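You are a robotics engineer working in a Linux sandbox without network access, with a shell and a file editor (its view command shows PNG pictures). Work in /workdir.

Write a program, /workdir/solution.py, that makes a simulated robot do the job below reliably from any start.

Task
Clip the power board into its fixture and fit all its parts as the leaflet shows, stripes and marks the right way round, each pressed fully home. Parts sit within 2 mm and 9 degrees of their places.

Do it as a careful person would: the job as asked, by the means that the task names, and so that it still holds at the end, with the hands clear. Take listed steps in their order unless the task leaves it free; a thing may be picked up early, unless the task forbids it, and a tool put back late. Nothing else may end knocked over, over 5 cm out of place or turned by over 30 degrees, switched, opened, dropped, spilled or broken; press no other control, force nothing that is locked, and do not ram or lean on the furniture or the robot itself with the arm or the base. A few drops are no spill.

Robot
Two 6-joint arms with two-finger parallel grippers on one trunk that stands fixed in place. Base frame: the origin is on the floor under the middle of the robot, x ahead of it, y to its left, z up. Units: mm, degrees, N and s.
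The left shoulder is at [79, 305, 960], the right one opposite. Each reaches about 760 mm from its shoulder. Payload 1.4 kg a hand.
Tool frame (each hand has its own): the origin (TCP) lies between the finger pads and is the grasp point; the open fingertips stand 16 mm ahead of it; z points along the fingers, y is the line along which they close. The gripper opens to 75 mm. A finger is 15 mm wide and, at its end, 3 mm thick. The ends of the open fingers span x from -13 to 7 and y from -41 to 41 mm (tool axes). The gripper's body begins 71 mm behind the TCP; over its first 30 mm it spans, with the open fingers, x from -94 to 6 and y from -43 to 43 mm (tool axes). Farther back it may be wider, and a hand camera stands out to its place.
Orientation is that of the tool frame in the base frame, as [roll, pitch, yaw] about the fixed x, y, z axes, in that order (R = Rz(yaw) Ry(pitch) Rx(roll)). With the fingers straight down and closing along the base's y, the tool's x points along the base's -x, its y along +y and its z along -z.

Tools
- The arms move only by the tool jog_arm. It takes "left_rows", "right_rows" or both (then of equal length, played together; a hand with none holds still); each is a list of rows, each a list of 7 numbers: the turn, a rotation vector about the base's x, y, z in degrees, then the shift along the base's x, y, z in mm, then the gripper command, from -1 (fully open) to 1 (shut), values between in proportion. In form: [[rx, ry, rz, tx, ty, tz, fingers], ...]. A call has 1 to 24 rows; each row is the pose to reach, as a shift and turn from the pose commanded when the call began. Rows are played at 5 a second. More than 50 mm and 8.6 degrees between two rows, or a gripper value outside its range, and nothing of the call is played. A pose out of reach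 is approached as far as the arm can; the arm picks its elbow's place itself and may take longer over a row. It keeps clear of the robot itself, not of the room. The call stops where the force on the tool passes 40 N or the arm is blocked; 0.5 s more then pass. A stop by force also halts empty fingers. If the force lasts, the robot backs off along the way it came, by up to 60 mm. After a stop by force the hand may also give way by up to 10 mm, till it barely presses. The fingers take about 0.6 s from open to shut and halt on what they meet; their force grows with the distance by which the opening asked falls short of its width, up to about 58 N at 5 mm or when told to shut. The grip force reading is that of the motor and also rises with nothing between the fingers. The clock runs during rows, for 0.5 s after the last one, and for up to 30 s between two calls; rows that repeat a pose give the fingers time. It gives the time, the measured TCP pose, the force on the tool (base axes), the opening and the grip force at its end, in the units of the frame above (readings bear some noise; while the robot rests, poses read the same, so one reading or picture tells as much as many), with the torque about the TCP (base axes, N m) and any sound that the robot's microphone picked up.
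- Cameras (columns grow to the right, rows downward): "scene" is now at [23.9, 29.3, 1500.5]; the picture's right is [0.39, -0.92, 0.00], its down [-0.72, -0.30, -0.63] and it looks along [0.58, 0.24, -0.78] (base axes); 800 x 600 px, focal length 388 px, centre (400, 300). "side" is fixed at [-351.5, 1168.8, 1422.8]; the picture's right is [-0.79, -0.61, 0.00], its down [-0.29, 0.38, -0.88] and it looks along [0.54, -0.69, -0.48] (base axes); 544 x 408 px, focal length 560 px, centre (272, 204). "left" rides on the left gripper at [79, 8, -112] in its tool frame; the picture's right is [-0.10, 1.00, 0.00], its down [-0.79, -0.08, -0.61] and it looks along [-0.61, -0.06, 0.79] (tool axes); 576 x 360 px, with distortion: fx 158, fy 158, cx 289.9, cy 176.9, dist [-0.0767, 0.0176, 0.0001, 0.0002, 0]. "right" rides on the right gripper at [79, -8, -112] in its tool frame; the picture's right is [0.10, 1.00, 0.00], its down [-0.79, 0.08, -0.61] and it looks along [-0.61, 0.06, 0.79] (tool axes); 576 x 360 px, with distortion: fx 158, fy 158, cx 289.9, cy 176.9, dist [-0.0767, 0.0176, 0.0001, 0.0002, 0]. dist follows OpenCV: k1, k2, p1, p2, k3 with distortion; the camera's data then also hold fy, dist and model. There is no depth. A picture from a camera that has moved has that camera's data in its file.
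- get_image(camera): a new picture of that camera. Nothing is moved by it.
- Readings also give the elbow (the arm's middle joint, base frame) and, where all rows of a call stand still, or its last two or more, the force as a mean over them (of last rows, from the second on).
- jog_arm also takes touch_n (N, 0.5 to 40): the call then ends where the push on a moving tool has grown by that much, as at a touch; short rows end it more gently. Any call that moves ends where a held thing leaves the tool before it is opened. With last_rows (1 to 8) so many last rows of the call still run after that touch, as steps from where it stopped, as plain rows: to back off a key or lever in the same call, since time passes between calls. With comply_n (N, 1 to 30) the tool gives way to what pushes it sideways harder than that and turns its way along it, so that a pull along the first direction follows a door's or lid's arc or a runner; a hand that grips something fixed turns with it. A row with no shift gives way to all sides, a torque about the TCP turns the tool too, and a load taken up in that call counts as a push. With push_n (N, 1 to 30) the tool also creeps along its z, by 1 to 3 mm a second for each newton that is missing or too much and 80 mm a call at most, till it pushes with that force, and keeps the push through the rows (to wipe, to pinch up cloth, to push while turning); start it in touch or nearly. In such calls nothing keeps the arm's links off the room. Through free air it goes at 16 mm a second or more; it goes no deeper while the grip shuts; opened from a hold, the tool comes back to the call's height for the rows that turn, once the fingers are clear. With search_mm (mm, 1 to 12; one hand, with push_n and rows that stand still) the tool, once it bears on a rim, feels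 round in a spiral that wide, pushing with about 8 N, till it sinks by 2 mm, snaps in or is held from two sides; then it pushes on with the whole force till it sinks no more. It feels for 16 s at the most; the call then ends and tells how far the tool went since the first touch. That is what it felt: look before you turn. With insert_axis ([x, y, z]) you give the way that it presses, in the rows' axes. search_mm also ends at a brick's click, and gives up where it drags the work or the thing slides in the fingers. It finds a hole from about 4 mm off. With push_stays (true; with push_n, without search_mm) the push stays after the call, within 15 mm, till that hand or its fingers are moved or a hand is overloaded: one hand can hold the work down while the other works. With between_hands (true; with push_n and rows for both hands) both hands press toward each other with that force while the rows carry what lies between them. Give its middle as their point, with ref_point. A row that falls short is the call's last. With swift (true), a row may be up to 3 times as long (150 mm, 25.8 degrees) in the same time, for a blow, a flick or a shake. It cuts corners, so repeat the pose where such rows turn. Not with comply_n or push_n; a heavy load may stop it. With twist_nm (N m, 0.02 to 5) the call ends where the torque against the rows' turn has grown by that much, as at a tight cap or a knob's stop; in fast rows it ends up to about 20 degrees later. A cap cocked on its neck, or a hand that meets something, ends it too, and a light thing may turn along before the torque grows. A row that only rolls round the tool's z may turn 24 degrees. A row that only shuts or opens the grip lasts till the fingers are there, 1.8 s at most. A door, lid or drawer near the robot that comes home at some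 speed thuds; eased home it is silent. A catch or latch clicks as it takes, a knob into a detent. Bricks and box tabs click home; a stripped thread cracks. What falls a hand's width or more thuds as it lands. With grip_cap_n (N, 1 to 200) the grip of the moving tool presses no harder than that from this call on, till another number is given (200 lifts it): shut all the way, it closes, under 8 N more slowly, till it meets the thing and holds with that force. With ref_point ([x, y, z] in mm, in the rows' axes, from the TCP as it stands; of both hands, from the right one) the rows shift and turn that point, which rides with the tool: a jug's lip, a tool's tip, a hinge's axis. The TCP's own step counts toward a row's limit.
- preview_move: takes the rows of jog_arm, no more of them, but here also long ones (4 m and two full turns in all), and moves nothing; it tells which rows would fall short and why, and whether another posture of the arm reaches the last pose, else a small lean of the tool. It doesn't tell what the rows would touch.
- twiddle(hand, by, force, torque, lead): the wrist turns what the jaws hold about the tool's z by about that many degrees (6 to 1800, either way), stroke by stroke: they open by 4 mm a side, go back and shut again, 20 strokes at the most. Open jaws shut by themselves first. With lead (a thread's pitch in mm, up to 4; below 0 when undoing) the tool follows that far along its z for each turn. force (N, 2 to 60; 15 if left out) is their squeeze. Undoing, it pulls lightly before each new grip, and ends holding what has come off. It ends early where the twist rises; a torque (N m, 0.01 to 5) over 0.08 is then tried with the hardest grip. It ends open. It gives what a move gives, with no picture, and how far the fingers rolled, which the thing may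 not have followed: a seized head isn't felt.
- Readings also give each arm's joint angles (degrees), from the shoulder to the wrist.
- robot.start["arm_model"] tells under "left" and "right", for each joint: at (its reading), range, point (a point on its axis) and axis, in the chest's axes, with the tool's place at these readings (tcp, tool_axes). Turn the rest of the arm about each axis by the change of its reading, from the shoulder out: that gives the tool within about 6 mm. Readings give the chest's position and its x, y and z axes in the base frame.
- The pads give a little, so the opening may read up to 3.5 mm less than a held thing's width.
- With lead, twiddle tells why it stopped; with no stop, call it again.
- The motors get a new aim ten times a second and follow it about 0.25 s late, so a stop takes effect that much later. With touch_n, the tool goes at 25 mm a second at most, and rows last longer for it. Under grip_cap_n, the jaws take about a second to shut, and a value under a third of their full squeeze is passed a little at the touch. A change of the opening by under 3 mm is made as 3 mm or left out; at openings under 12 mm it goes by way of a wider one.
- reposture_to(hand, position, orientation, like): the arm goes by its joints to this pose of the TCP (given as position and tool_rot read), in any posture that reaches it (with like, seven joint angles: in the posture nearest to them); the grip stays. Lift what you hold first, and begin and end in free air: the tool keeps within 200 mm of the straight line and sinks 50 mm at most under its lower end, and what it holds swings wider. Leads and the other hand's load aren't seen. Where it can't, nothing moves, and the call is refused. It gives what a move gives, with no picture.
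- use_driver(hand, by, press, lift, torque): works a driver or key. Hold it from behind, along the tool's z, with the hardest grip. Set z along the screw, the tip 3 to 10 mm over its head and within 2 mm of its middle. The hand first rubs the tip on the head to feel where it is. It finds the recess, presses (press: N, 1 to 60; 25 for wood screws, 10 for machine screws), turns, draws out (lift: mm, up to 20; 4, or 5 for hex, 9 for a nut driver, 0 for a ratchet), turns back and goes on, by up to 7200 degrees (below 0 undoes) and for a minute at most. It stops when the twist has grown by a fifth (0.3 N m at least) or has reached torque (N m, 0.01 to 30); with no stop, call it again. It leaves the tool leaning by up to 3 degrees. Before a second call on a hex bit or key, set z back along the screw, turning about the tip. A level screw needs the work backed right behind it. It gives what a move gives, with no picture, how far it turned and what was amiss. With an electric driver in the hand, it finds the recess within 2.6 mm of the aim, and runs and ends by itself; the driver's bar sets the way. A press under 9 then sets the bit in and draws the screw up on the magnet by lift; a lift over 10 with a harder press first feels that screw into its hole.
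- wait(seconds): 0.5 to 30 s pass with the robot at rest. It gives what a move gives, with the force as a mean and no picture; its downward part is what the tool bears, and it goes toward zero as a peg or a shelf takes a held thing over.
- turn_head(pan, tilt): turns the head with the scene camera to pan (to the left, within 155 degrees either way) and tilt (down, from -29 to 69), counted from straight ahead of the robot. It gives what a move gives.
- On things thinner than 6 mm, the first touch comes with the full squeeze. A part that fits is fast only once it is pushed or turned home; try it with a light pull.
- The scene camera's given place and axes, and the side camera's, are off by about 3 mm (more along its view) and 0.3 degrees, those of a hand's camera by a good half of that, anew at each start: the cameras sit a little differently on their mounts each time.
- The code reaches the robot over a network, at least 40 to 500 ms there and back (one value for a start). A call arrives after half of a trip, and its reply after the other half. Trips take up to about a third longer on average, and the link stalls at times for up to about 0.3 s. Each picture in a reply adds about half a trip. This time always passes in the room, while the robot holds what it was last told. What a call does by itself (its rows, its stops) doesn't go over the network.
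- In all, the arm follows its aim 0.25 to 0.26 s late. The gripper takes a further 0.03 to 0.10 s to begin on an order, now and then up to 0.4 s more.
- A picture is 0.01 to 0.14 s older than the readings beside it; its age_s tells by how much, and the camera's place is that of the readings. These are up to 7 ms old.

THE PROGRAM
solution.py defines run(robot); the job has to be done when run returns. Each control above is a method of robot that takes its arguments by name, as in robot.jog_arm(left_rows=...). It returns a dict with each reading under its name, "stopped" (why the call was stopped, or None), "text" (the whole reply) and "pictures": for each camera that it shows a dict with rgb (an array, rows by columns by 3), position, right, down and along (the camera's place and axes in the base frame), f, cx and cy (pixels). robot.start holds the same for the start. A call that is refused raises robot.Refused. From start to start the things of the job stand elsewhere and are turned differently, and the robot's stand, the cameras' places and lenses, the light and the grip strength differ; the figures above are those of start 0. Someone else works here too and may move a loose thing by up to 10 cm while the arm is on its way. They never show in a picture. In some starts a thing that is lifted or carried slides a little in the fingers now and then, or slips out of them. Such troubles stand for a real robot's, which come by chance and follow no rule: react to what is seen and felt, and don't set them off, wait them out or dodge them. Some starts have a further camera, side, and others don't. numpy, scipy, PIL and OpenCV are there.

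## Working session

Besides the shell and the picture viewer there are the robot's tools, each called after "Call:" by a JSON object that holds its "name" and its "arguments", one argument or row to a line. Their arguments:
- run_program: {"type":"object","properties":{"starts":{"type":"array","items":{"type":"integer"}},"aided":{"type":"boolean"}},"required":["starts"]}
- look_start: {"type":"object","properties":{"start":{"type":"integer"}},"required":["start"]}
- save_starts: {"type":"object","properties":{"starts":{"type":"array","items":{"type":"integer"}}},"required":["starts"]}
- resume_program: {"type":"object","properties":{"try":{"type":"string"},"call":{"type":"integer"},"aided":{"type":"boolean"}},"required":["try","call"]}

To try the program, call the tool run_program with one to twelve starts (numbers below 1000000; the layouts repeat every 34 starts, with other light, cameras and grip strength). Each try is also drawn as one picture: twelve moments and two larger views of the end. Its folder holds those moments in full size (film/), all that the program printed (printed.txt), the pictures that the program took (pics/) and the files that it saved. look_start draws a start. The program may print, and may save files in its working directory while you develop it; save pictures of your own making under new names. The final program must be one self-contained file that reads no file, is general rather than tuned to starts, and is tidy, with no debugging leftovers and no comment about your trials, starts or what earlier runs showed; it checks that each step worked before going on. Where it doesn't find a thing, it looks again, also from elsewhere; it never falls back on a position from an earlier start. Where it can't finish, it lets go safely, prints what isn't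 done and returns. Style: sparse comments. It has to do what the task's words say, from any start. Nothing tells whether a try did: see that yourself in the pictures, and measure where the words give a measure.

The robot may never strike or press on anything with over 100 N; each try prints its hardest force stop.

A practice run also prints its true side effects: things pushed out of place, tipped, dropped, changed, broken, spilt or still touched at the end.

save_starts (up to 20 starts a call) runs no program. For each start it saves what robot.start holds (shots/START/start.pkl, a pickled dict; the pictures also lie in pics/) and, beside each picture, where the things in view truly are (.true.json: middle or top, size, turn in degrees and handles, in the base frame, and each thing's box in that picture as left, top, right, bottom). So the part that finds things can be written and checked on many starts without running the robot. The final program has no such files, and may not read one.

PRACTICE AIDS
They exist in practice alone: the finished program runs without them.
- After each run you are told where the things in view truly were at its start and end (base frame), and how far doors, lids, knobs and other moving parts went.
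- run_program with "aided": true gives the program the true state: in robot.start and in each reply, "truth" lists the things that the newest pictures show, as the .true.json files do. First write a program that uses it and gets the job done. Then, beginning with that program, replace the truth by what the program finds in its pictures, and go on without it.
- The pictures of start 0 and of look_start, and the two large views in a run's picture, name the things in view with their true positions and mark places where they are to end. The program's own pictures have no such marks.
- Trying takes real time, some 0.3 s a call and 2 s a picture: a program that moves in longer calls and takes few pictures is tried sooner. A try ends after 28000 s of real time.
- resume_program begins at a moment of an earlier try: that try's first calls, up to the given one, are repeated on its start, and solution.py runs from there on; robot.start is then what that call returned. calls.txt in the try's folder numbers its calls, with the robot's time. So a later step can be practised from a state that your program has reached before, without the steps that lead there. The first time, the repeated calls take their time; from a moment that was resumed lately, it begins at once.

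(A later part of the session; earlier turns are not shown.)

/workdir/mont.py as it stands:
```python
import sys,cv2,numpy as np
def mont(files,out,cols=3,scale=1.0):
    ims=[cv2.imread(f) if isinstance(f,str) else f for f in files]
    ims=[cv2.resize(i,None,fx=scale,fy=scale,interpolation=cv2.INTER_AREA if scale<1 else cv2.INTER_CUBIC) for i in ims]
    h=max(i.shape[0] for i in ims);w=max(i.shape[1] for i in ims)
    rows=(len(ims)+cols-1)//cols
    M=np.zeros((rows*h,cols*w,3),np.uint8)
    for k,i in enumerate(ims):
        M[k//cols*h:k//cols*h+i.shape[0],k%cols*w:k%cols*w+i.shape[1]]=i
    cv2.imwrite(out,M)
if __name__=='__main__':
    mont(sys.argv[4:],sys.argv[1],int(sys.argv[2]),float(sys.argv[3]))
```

View /workdir/v/a.png

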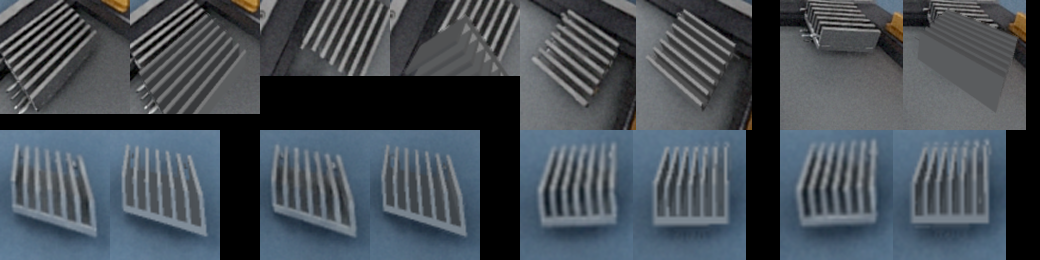

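```bash
cd /workdir && cat src/b_models.py
```

```text
# ---------------------------------------------------------------- shapes of the things

# Typical colour of a face that looks up, and how far a face may depart from it.
PAINTS = {
    "white": ((175, 170, 165), 25), "black": ((34, 33, 35), 20), "metal": ((125, 125, 127), 70),
    "purple": ((55, 36, 102), 15), "brown": ((80, 46, 38), 15), "blue": ((40, 100, 175), 15),
    "green": ((50, 135, 68), 15), "orange": ((165, 80, 35), 15), "yellow": ((190, 165, 45), 15),
    "copper": ((100, 66, 40), 25), "core": ((42, 98, 62), 20), "alloy": ((130, 130, 133), 40),
    "resist": ((26, 82, 45), 25), "ink": ((170, 112, 142), 25), "brass": ((110, 90, 35), 30),
    "amber": ((200, 135, 50), 20), "frame": ((52, 50, 56), 30), "floor": ((85, 86, 86), 30),
    "rail": ((135, 135, 133), 50), "pink": ((175, 115, 130), 20), "lid": ((125, 128, 135), 40),
    "finger": ((42, 41, 42), 25), "shade": ((55, 55, 56), 40), "chrome": ((85, 90, 98), 50),
    "steel": ((135, 135, 136), 20), "hollow": ((66, 64, 60), 20), "table": ((80, 108, 135), 20),
}
PAINT = {name: k for k, name in enumerate(PAINTS)}
COLOURS = np.array([c for c, _ in PAINTS.values()], np.float32)
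LEEWAY = np.array([d for _, d in PAINTS.values()], np.float32)
GLITTER = np.array([{"copper": 0.92, "chrome": 4}.get(name, 0) for name in PAINTS], np.float32)
CORNERS = np.array(list(itertools.product((-1, 1), repeat=3)), float)


class Solid:
    """A box, or a cylinder along one of its axes."""

    planes = np.zeros((0, 4))

    def __init__(self, paint, x, y, z, axis=None):
        span = np.array([(-s, s) if np.isscalar(s) else s for s in (x, y, z)], float)
        self.paint, self.axis = PAINT[paint], axis
        self.centre, self.half = span.mean(1), np.abs(span[:, 1] - span[:, 0]) / 2
        self.corners = self.centre + CORNERS * self.half

    def outline(self):
        """Points whose hull is the solid."""
        if self.axis is None:
            return self.corners
        ring = [(math.cos(a), math.sin(a), end) for a in rad(np.arange(0, 360, 15)) for end in (-1, 1)]
        return self.centre + np.roll(ring, self.axis + 1, 1) * self.half

    def distance(self, P):
        d = np.abs(P - self.centre) - self.half
        if self.axis is not None:
            a, b = (self.axis + 1) % 3, (self.axis + 2) % 3
            d = np.stack([d[..., self.axis], np.hypot(P[..., a] - self.centre[a], P[..., b] - self.centre[b]) - self.half[a]], -1)
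        return norm(np.maximum(d, 0), axis=-1) + np.minimum(d.max(-1), 0)


class Wedge(Solid):
    """The hull of some points."""

    def __init__(self, paint, points):
        points = np.array(points, float)
        super().__init__(paint, *zip(points.min(0), points.max(0)))
        self.corners = points
        self.planes = np.unique(ConvexHull(points).equations.round(5), axis=0)

    def distance(self, P):
        return (P @ self.planes[:, :3].T + self.planes[:, 3]).max(-1)


def near(c, r):
    return c - r, c + r


def post(paint, x, y, r, z):
    return Solid(paint, near(x, r), near(y, r), z, 2)


class Model:
    """Solids in a thing's own frame; marks(points, normals, paints) recolours spots on them."""

    def __init__(self, solids, marks=None, ink=None):
        self.solids, self.marks, self.ink = solids, marks, ink
        corners = np.concatenate([s.corners for s in solids])
        self.box = Solid("black", *zip(corners.min(0), corners.max(0)))

    def distance(self, P):
        return np.min([s.distance(P) for s in self.solids], 0)

    @cached_property
    def hull(self):
        points = np.concatenate([s.outline() for s in self.solids])
        return points[ConvexHull(points).vertices]

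    @cached_property
    def middle(self):
        return np.average([s.centre for s in self.solids], 0, [s.half.prod() for s in self.solids])

    @cached_property
    def legs(self):
        return [s.centre * (1, 1, 0) for s in self.solids if s.centre[2] < -1]

    def resting(self, down):
        """The pose on a level with one side down and the middle over the origin."""
        R = rx(math.pi) if down[2] > 0.999 else rotation(unit(np.cross(down, -UP)) * math.acos(-down[2]))
        return pose(R, [*-(R @ self.middle)[:2], -(self.hull @ R[2]).min()])


def mark(paints, where, paint):
    paints[where] = PAINT[paint]


PIN = 5.0


def pins(places):
    return [post("metal", x, y, 0.55, (-PIN + 0.3, 0)) for x, y in places]


def capacitor(paint, r, height, pitch):
    def marks(P, N, paints):
        lid = (N[:, 2] > 0.9) & (np.hypot(P[:, 0], P[:, 1]) < r - 1.2)
        mark(paints, lid, "lid")
        mark(paints, lid & (P[:, 0] < -0.45 * r), "white")
        mark(paints, (P[:, 0] < -0.87 * r) & (np.abs(N[:, 2]) < 0.5) & (P[:, 2] < height - 0.6), "white")
    return Model([post(paint, 0, 0, r, (0.4, height))] + pins([(-pitch / 2, 0), (pitch / 2, 0)]), marks)


def terminal(paint, ways):
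    xs = 10.0 * (np.arange(ways) - (ways - 1) / 2)

    def marks(P, N, paints):
        off = np.abs(P[:, :1] - xs).min(1)
        mark(paints, (N[:, 2] > 0.9) & (np.hypot(off, P[:, 1] - 2.2) < 1.1), "black")
        mark(paints, (N[:, 1] < -0.9) & (off < 2.9) & (np.abs(P[:, 2] - 7) < 3.5), "black")
    body = Wedge(paint, [(s * 5 * ways, y, z) for s in (-1, 1) for y, z in ((-7, 0), (-7, 13.4), (-3.3, 19), (7, 19), (7, 0))])
    return Model([body] + [post("steel", x, 2.2, 2.6, (18, 20.1)) for x in xs] + pins([(x, 0) for x in xs]), marks)


def header():
    def marks(P, N, paints):
        mark(paints, (N[:, 2] > 0.9) & (np.abs(P[:, 0]) < 4.1) & (np.abs(P[:, 1]) < 10.2), "hollow")
    return Model([Solid("white", 5.9, 12, (0, 15)), Solid("white", (5.9, 8), 4, (7, 15))] + pins([(0, -6), (0, 6)]), marks)


def relay():
    def marks(P, N, paints):
        top = (N[:, 2] > 0.9) & (np.abs(P[:, 1]) < 5.7)
        mark(paints, top & (np.abs(P[:, 0] + 11.5) < 2), "white")
        mark(paints, top & (np.abs(P[:, 0] - 2.5) < 8.5) & (np.abs(P[:, 1]) < 1.6) & (P[:, 0] % 1 < 0.45), "white")
    return Model([Solid("blue", 14.5, 6.5, (0, 20.5))] + pins([(-10, -3.75), (-10, 3.75), (10, 0)]), marks)


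def choke():
    def marks(P, N, paints):
        ring = paints == PAINT["copper"]
        r = np.hypot(P[:, 0], P[:, 2] - 15)
        mark(paints, ring & (np.abs(P[:, 0]) < 0.41 * r), "core")
        mark(paints, ring & (r < 4), "black")
    return Model([Solid("white", 12.9, 9, (0, 3)), Solid("copper", 12.7, 6.9, near(15, 12.7), 1),
                  Solid("white", 1, 7.6, (3, 27.8))] + pins(itertools.product((-9, 9), (-6, 6))), marks)


def transformer():
    def marks(P, N, paints):
        top = (N[:, 2] > 0.9) & (P[:, 2] > 31)
        mark(paints, top & (np.abs(P[:, 0]) < 15.6) & (np.abs(P[:, 1]) < 5.5), "yellow")
        mark(paints, top & (np.hypot(P[:, 0] + 18, P[:, 1] + 3.5) < 2.9), "white")
        mark(paints, (N[:, 1] < -0.9) & (np.abs(P[:, 0]) < 7) & (np.abs(P[:, 2] - 17) < 4.5), "lid")
    z = (6, 29.8)
    coil = [Solid("yellow", 14.5, 11.5, z), Solid("yellow", 9.5, 16.5, z)]
    coil += [post("yellow", x, y, 5, z) for x in (-9.5, 9.5) for y in (-11.5, 11.5)]
    legs = pins([(-12, -13), (12, -13), (-12, 13), (0, 13), (12, 13)])
    return Model([Solid("black", 21, 7.5, (0, 32)), Solid("black", 18.5, 17.5, (0, 4.5))] + coil + legs, marks)


def regulator():
    def marks(P, N, paints):
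        mark(paints, (np.abs(P[:, 0]) < 16.5) & (P[:, 1] > -3.1) & (P[:, 1] < 10) & (np.abs(N[:, 2]) < 0.5), "shade")
    fins = [Solid("alloy", near(x, 0.8), (-4, 11.5), (0, 39)) for x in np.linspace(-16.2, 16.2, 7)]
    device = [Solid("black", 8, (-11.5, -6.5), (6, 26))]
    legs = pins([(-14, 3.8), (14, 3.8), (-5, -9.4), (0, -9.4), (5, -9.4)])
    return Model([Solid("alloy", 17, (-6.5, -3), (0, 39))] + fins + device + legs, marks)


def fuse():
    def marks(P, N, paints):
        mark(paints, np.abs(P[:, 0]) > 9.7, "alloy")
        mark(paints, np.abs(P[:, 0]) > 11.5, "chrome")
    return Model([Solid("white", 19, 5, 5, 0)], marks)


INK_STEP = 0.25
HOLDER = np.array([-16.0, -7.0])


def silkscreen():
    """How much white there is on the board, as a picture."""
    k = 4 / INK_STEP
    img = np.zeros((int(130 * k), int(200 * k)), np.uint8)

    def at(x, y):
        return round((x + 100) * k), round((65 - y) * k)

    def disc(x, y, r, value=255, start=0, end=360):
        cv2.ellipse(img, at(x, y), (round(r * k),) * 2, 0, start, end, value, -1)

    def patch(x, y, w, h, value=255):
        cv2.rectangle(img, at(x - w / 2, y - h / 2), at(x + w / 2, y + h / 2), value, -1)

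    def text(words, x, y, w, h):
        sheet = np.zeros((90, 60 * len(words)), np.uint8)
        cv2.putText(sheet, words, (10, 70), cv2.FONT_HERSHEY_SIMPLEX, 2, 255, 8)
        u, v, du, dv = cv2.boundingRect(sheet)
        (a, b), (c, d) = at(x - w / 2, y + h / 2), at(x + w / 2, y - h / 2)
        img[b:d, a:c] = cv2.resize(sheet[v:v + dv, u:u + du], (c - a, d - b), interpolation=cv2.INTER_AREA)

    for slot in SLOTS:
        kind, (x, y) = KINDS[slot.kind], slot.place
        w, h = kind.outline
        if kind.axis == 2:
            disc(x, y, w / 2 + 0.3)
            disc(x, y, w / 2 - 0.3, 0)
            disc(x, y, w / 2, 255, 90 + slot.turn, 270 + slot.turn)
        elif w:
            patch(x, y, w + 0.6, h + 0.6)
            patch(x, y, w - 0.6, h - 0.6, 0)
        if slot.kind == "relay":
            patch(x - w / 2 + 1.4, y, 2.8, h)
        for hole in slot.holes():
            disc(*hole, 2.4, 170)
            disc(*hole, 1.15, 0)
    patch(91, -7, 3.2, 8.2)
    disc(-5, 31, 2.2)
    for x in (-92, 92):
        disc(x, -58, 3.6, 170)
        disc(x, -58, 2.2, 0)
    cv2.fillConvexPoly(img, np.array([at(-97, 62), at(-85, 62), at(-97, 50)]), 235)
    for words, x, y, w in (("C1", -68, 52, 8.6), ("C2", -32, 52, 8.8), ("U2", 70, 52.2, 8.8), ("L1", -66.2, 6.8, 8),
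                           ("C3", 31.8, 5.8, 8.8), ("C4", 56.9, 5.8, 9), ("J3", 82, 9.6, 8.2), ("F1", -16, -19, 8),
                           ("J1", -64.2, -34.2, 7.8), ("K1", -20, -34.6, 8.8), ("K2", 19, -34.6, 9), ("J2", 64, -34.2, 8),
                           ("PWR-48", -10.9, -60, 22), ("REV B", 12.3, -60, 17.4)):
        text(words, x, y, w, 5 if len(words) == 2 else 4)
    img = cv2.resize(img, None, fx=0.25, fy=0.25, interpolation=cv2.INTER_AREA)
    return cv2.GaussianBlur(img.astype(np.float32) / 255, (0, 0), 0.8)


def board_model():
    x, y = HOLDER
    holder = [Solid("black", near(x, 22), near(y, 8), (0, 8))]
    holder += [Solid("black", near(x + s * 21, 1), near(y, 4.2), (8, 14.5)) for s in (-1, 1)]
    holder += [Solid("brass", near(x + s * 14.4, 3.5), near(y + t * 6.3, 0.9), (8, 19.5)) for s in (-1, 1) for t in (-1, 1)]
    return Model([Solid("resist", 100, 65, (-1.6, 0))] + holder, ink=silkscreen())


def fixture_model():
    def marks(P, N, paints):
        x, y = P[:, 0], P[:, 1]
        top = (N[:, 2] > 0.9) & (np.abs(P[:, 2]) < 0.1)
        mark(paints, top & (x > -117.8) & (y - 82 > 1.3 * (x + 103.3)), "yellow")
        mark(paints, top & (np.abs(x - 1.5) < 48) & (np.abs(y + 74) < 2.6), "lid")
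        screw = np.hypot(np.abs(np.abs(x) - 80) - 40, np.abs(y) - 86) < 1.6
        mark(paints, screw & (N[:, 2] > 0.9), "black")
    solids = [Solid("floor", 100, 65, (-12, -10.3))]
    for s in (-1, 1):
        solids += [Solid("frame", (s * 100.5, s * 130), 90, (-12, 0)), Solid("frame", 100.5, (s * 65.5, s * 90), (-12, 0)),
                   Solid("frame", (s * 95, s * 100.5), 65.5, (-12, -1.8)), Solid("frame", 95, (s * 60, s * 65.5), (-12, -1.8)),
                   Solid("frame", (s * 86, s * 95), (-60, -52), (-12, -1.8)), post("metal", s * 92, -58, 1.6, (-2, 1.5)),
                   Solid("rail", 130, (s * 82, s * 90), (0, 4))]
        solids += [Solid("floor", (s * 130, s * 146), near(y, 10), (-12, -9)) for y in (-60, 60)]
    return Model(solids, marks)


def clip_model():
    return Model([Solid("amber", (-7.5, 15.3), 4.9, (0.3, 3.4)), Solid("amber", (-6.5, 14.4), 2.1, (3.4, 15.5)),
                  post("metal", 0, 0, 2, (15, 16))])


# Sections of a finger: z, the x of its slanted edge, its inner and its outer face.
FINGER = (16, -5, 0, 2.9), (-8, -26.5, 0.7, 6.8), (-46, -70, 3.2, 22.3), (-52, -94, 3.2, 27), (-66, -94, 3.2, 27)
EDGE = 6.5


def leaflet_model():
    def marks(P, N, paints):
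        x, z = P[:, 0], P[:, 2]
        mark(paints, (np.abs(np.abs(np.abs(x) - 100) - 50) < 41) & (np.abs(z % 81 - 34) < 22) & (z < 230) & ((z > 80) | (x < -100)), "floor")
        mark(paints, (np.abs(np.abs(x - 53) - 79) < 53) & (np.abs(z - 46) < 29), "black")
    return Model([Wedge("white", [(x, y + t, z) for x in (-211, 211) for y, z in ((0, 0), (150, 266)) for t in (0, 6)])], marks)


def wing(pivot, turn):
    """A swing clip on the fixture, from open at 0 degrees to shut at 90."""
    return pose(rz(np.sign(pivot[1]) * rad(90 + np.sign(pivot[0]) * turn)), (*pivot, 0))


@lru_cache(32)
def fingers(gap, pieces=2):
    return Model([Wedge("finger", [(x, s * (gap / 2 + y), z) for z, slant, *faces in FINGER[k:k + 2] for x in (slant, EDGE) for y in faces])
                  for s in (-1, 1) for k in range(pieces)])


@lru_cache(32)
def gripper(hand, gap, camera=True):
    y = 9 * SIDE[hand]
    body = [Solid("finger", (-94, 7), 43, (-92, -65)), post("finger", -44, 0, 29, (-200, -92))]
    stalk = [Solid("finger", (-20, 90), near(y, 10), (-130, -113)), Solid("finger", (73, 103), near(y, 12), (-139, -109))]
    return Model(fingers(gap, 4).solids + body + stalk * camera)


@lru_cache(64)
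def bulk(hand, gap, leeway=0):
    """Balls (x, y, z, radius) that fill the gripper; leeway lets it swing by some degrees about the fingertips."""
    balls = []
    for z in (14.6, 11, 7, 2, -4, -11, -19, -28, -39, -54):
        slant, inner, outer = (np.interp(-z, [-f[0] for f in FINGER], [f[k] for f in FINGER]) for k in (1, 2, 3))
        r = (outer - inner) / 2
        for x in np.linspace(slant + r, EDGE - r, int((EDGE - slant) / (2.5 + 1.3 * r)) + 1):
            balls += [(x, s * (gap / 2 + inner + r), z, r + max(-0.04 * z, 0)) for s in (-1, 1)]
    balls += [(x, y, -78, 20) for x in (-81, -56, -31, -6) for y in (-30, -10, 10, 30)]
    balls += [(-44, 0, z, 34) for z in (-110, -140, -170)] + [(x, 9 * SIDE[hand], -122, 13) for x in (0, 20, 40, 60)]
    balls = np.array(balls + [(88, 9 * SIDE[hand], -124, 19)])
    balls[:, 3] += rad(leeway) * np.hypot(balls[:, 0], balls[:, 2] - 16)
    return balls


class Pinch(Solid):
    """Two opposite faces to grip: those of a box across one axis."""

    def __init__(self, across, x, y, z):
        super().__init__("black", x, y, z)
        self.across = across


@dataclass(eq=False)
class Kind:
    """A sort of part: its outline on the board, its grips, its flattest side, and the axis that it is round about."""
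    model: Model
    outline: tuple = (0, 0)
    pinches: tuple = ()
    down: tuple = (0, 0, -1)
    axis: int = None
    marked: bool = True
    makeshift: tuple = ()
    vague: float = 0.4
    snaps: bool = False
    weight: float = 0.1

    @cached_property
    def ends(self):
        box = self.model.box
        return Pinch(2 if self.axis is None else self.axis, *zip(box.centre - box.half, box.centre + box.half))

    def spins(self, step):
        return [np.eye(4)] if self.axis is None else list(pose(about(self.axis, rad(np.arange(0, 360, step)))))

    @cached_property
    def alike(self):
        """Turns that change nothing."""
        return np.array([np.eye(4)] if self.marked else [pose(rz(a)) @ S for a in (0, math.pi) for S in self.spins(15)])

    @cached_property
    def flips(self):
        """Turns that leave the bulk as it is, but not the marks or the pins."""
        centre = pose(None, self.model.middle)
        halves = [np.eye(4)] + [pose(about(k, math.pi)) for k in (range(3) if self.axis is None else (0,))]
        turns = [centre @ H @ S @ inv(centre) for H in halves for S in self.spins(30)]
        return [T for T in turns if angle(T, self.alike).min() > 1]

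    @cached_property
    def rests(self):
        """The ways in which the part can lie on a level, the likeliest first."""
        downs = []
        for down in [S[:3, :3] @ self.down for S in self.spins(45)] + [*np.eye(3), *-np.eye(3)] * (self.axis != 0):
            if all((self.alike[:, :3, :3] @ other @ down).max() < 0.9 for other in downs):
                downs.append(down)
        return [self.model.resting(down) for down in downs]

    @cached_property
    def steady(self):
        """The rests on which it doesn't topple."""
        ways = rz(rad(np.arange(0, 360, 10)))[:, :, 0]
        feet = [P[P[:, 2] < 0.6] for P in (apply(T, self.model.hull) for T in self.rests)]
        return [T for T, P in zip(self.rests, feet) if ((P @ ways.T).max(0).min() > 1.5 if self.axis is None else abs(T[2, self.axis]) < 0.1)]

    def oddity(self, T):
        """From 0 for the likeliest way to lie to 1 for one that needs a prop."""
        tilts = [deg(math.acos(min(rest[2, :3] @ T[2, :3], 1))) for rest in self.steady]
        return min((min(tilts) / 16) ** 2 + 0.3 * (np.argmin(tilts) > 0), 1) if self.axis is None else 0


@dataclass
class Slot:
    kind: str
    place: tuple
    turn: int = 0

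    @property
    def seat(self):
        return pose(rz(rad(self.turn)), (*self.place, 13.5 * (self.kind == "fuse")))

    @property
    def entry(self):
        """Where the hand lets go: the fuse is laid on its clips."""
        return shifted(self.seat, 6 * UP * (self.kind == "fuse"))

    def holes(self):
        return [apply(self.seat, leg)[:2] for leg in KINDS[self.kind].model.legs]


KINDS = {
    "header": Kind(header(), (14, 25.6), (Pinch(1, 6, 12, (0, 15)),), (0.94, 0, -0.342), makeshift=(Pinch(0, (-6, 8), 4, (7, 14)),)),
    "fuse": Kind(fuse(), (0, 0), (Pinch(1, 12, 5.1, 1.5), Pinch(0, 19, 4.4, 4.4)), axis=0, marked=False, vague=1.2, snaps=True),
    "choke": Kind(choke(), (27.8, 19.6), (Pinch(1, 10, 7.5, (6, 26)), Pinch(0, 12.5, 7, (12, 18))), marked=False),
    "small capacitor": Kind(capacitor("purple", 8, 24.8, 7.5), (18, 18), (Pinch(1, 1.5, 8, (0, 25)),), (-1, 0, 0), 2),
    "relay": Kind(relay(), (31, 14.8), (Pinch(1, 14.5, 6.5, (0, 20.5)), Pinch(0, 14.5, 6.5, (0, 20.5)))),
    "four-way terminal": Kind(terminal("orange", 4), (41.8, 15.6), (Pinch(1, 20, 7, (0, 15)), Pinch(0, 20, 7, (0, 19))), (0, -1, 0), snaps=True),
    "three-way terminal": Kind(terminal("green", 3), (32, 15.6), (Pinch(1, 15, 7, (0, 15)), Pinch(0, 15, 7, (0, 19))), (0, -1, 0), snaps=True),
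    "transformer": Kind(transformer(), (43.6, 36.8), (Pinch(1, 9.5, 16.5, (6, 29)), Pinch(0, 21, 7.5, (0, 32))), weight=1.5),
    "regulator": Kind(regulator(), (35.8, 26), (Pinch(0, 17, (-6.5, 11.5), (0, 39)), Pinch(1, 8, 11.5, (6, 26))), (0, -1, 0), snaps=True),
    "large capacitor": Kind(capacitor("brown", 12.5, 40.5, 10), (26.8, 26.8), (Pinch(1, 1.5, 12.5, (0, 40.5)),), (-1, 0, 0), 2, snaps=True),
}
SLOTS = [
    Slot("header", (82, -7)), Slot("fuse", tuple(HOLDER)),
    Slot("choke", (-66, -7)), Slot("small capacitor", (32, -7)), Slot("small capacitor", (57, -7), 180),
    Slot("relay", (-20, -46)), Slot("relay", (19, -46)),
    Slot("four-way terminal", (64, -46)), Slot("three-way terminal", (-64, -46)),
    Slot("transformer", (20, 35)),
    Slot("regulator", (70, 35)), Slot("large capacitor", (-32, 35)), Slot("large capacitor", (-68, 35)),
]
BOARD = Kind(board_model(), (0, 0), tuple(Pinch(axis, near(HOLDER[0], 22), near(HOLDER[1], 8), (0, 7)) for axis in (0, 1)), weight=1.65)
BOARD_CORNERS = CORNERS[::2] * (100, 65, 0)
LUMP = Kind(Model([post("black", 0, 0, 20, (0, 32))]))
PIVOTS = list(itertools.product((-109, 109), (-28, 28)))
FIXTURE, CLIP = fixture_model(), clip_model()
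OPEN_FIXTURE = Model(FIXTURE.solids + [Solid("amber", near(x, s.half[1]), y + np.sign(y) * np.array(near(s.centre[0], s.half[0])),
                                             near(s.centre[2], s.half[2])) for x, y in PIVOTS for s in CLIP.solids[:2]], FIXTURE.marks)
LEAFLET = leaflet_model()
PLATES = (Model([Solid("pink", 100, 90, (0, 9)), Solid("pink", (-98, -60), (-61, -43), (9, 18))]), Model([Solid("pink", 120, 32, (0, 9))]))
REST = Model([Solid("white", 75, 45, (0, 3))] + [Solid("white", (s * 63, s * 75), 45, (0, 22)) for s in (-1, 1)])
SEAT = pose(None, (0, 0, 0.9))
PLINTH = Model([Solid("black", (-75, 160), 414, (878, 895)), post("black", 0, 0, 110, (0, 880)), post("black", -46, 0, 45, (890, 1450))]
               + [post("black", 60, y, 55, (890, 1000)) for y in (-300, 300)])
```

```bash
cd /workdir && cat sv.py; cat vz2.py; cat ev.py; rm -f v/*; python sv.py 042_start8:76 042_start13:29
```

```text
from ds import *
ims=[]
for a in sys.argv[1:]:
    s,n=a.split(':');R=f'038_start{s}' if len(s)<3 else s;P,d=rec(R,int(n));b=bench('runs/'+R);S=b.sieve(P,d['place'])
    now=[dict(t,name=NAME.get(t['name'],t['name'])) for t in d['true']];t=min((t for t in now if t['name'] in KINDS),key=lambda t:norm(t['centre'][:2]-d['place'][:2]))
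    paint=max(KINDS[t['name']].model.solids,key=lambda s:s.half.prod()).paint
    ev=S.evidence(paint)[S.pad:-S.pad,S.pad:-S.pad];i=S.seen[...,::-1].copy();uv=P.project(np.array(t['centre'],float))-S.box[:2]
    cv2.circle(i,tuple(uv.astype(int).tolist()),1,(0,0,255),-1)
    i=np.hstack([i[::-1,::-1],np.dstack([128+127*ev[::-1,::-1]]*3)]).astype(np.uint8);i=cv2.resize(i,None,fx=300/i.shape[1],fy=300/i.shape[1]);cv2.putText(i,a,(2,12),0,.4,(0,255,255),1);ims.append(i)
mont(ims,'v/a.png',4,1)
from exp import *
from mont import mont
import glob
_L={}
def rec(run,n):
    R=min(glob.glob(f'/workdir/runs/{run}*'),key=len);d=pickle.load(open(f'{R}/fit{n:03d}.pkl','rb'));rgb=cv2.imread(f"{R}/{d['file']}")[...,::-1]
    key=(R,d['hand'])
    if key not in _L: _L[key]=Lens(dict(f=d['f'],cx=d['centre'][0]+.5,cy=d['centre'][1]+.5,dist=d['dist'],rgb=rgb))
    _L[key].softness=d['soft']
    return Picture(_L[key],rgb,d['camera'],[(gripper(h,round(g),h!=d['hand']),T) for h,g,T in d['tools']]+[(KINDS[n].model,T) for n,T in d['others']]),d
def crop(P,c,r=45,size=240,gam=.65):
    u,v=P.project(np.array(c,float));u=int(u);v=int(v)
    i=np.pad(P.rgb,((r,r),(r,r),(0,0)))[v:v+2*r,u:u+2*r]
    return cv2.resize((255*(i[::-1,::-1,::-1]/255)**gam).astype(np.uint8),(size,size),interpolation=cv2.INTER_CUBIC)
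class Dummy:
    start={'t':0};Refused=Exception
def offline(name,cls=None):
    b=load(Dummy(),name,cls);b.log=print;return b
def multi(model,T,Ps,cov=None,n=3):
    for it in range(n):
        c=spread(4,8,pose(None,model.middle)) if cov is None or it else cov
        for P in Ps:
            e=fit(P,model,T,c+spread(.5,.3),(1.5,.8,0,0) if not it else (.7,0,0))
            if e.match>.3: T,c=e.T,e.cov
    return T
def shows(model,T,Ps,size=200,cov=None):
    es=[fit(P,model,T,cov if cov is not None else spread(1,1),(0,0)) for P in Ps];print([round(float(e.match),2) for e in es])
    return [show(e.last,size) for e in es if e.last]
from ds import *
from multiprocessing import Pool
cv2.setNumThreads(1)
def one(R):
    out=[]
    for R,n,b,d,t,T0 in cases(R):
        if ONLY and (R,n) not in ONLY: continue
        if R!=Rx(R): continue
        P=rec(R,n)[0];got={};b.identified=lambda place,found,likely:got.update(found=found,likely=likely);t0=time.process_time()
        _,name,g=(b.classify(P,d['place'],list(KINDS))+[(0,None,[])])[0];e=g[0][1] if g else None
        r=dict(R=R,n=n,true=t,name=name,likely=got['likely'],all={k:(v[0][0],v[0][1].gain,v[0][1].match,v[0][1].presence) for k,v in got['found'].items()},cpu=time.process_time()-t0,off=t and norm(t['centre'][:2]-d['place'][:2]))
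        if e: r.update(area=e.last.region.sum(),T=e.T,Ts=[x[1].T for x in g],bel=False,im=show(e.last,110) if e.last else None)
        out.append(r)
    return out
ONLY=len(sys.argv)>2 and pickle.load(open('bad.pkl','rb'));Rx=lambda R:R
if __name__=='__main__':
    Rs=sorted(f[5:] for f in glob.glob(f'runs/{sys.argv[1]}*'))
    import ds;_c=ds.cases
    def cases(R):
        return (c for c in _c(R) if c[0]==R)
    with Pool(2) as p: res=sum(p.map(one,Rs,1),[])
    pickle.dump(res,open('ev.pkl','wb'))
```

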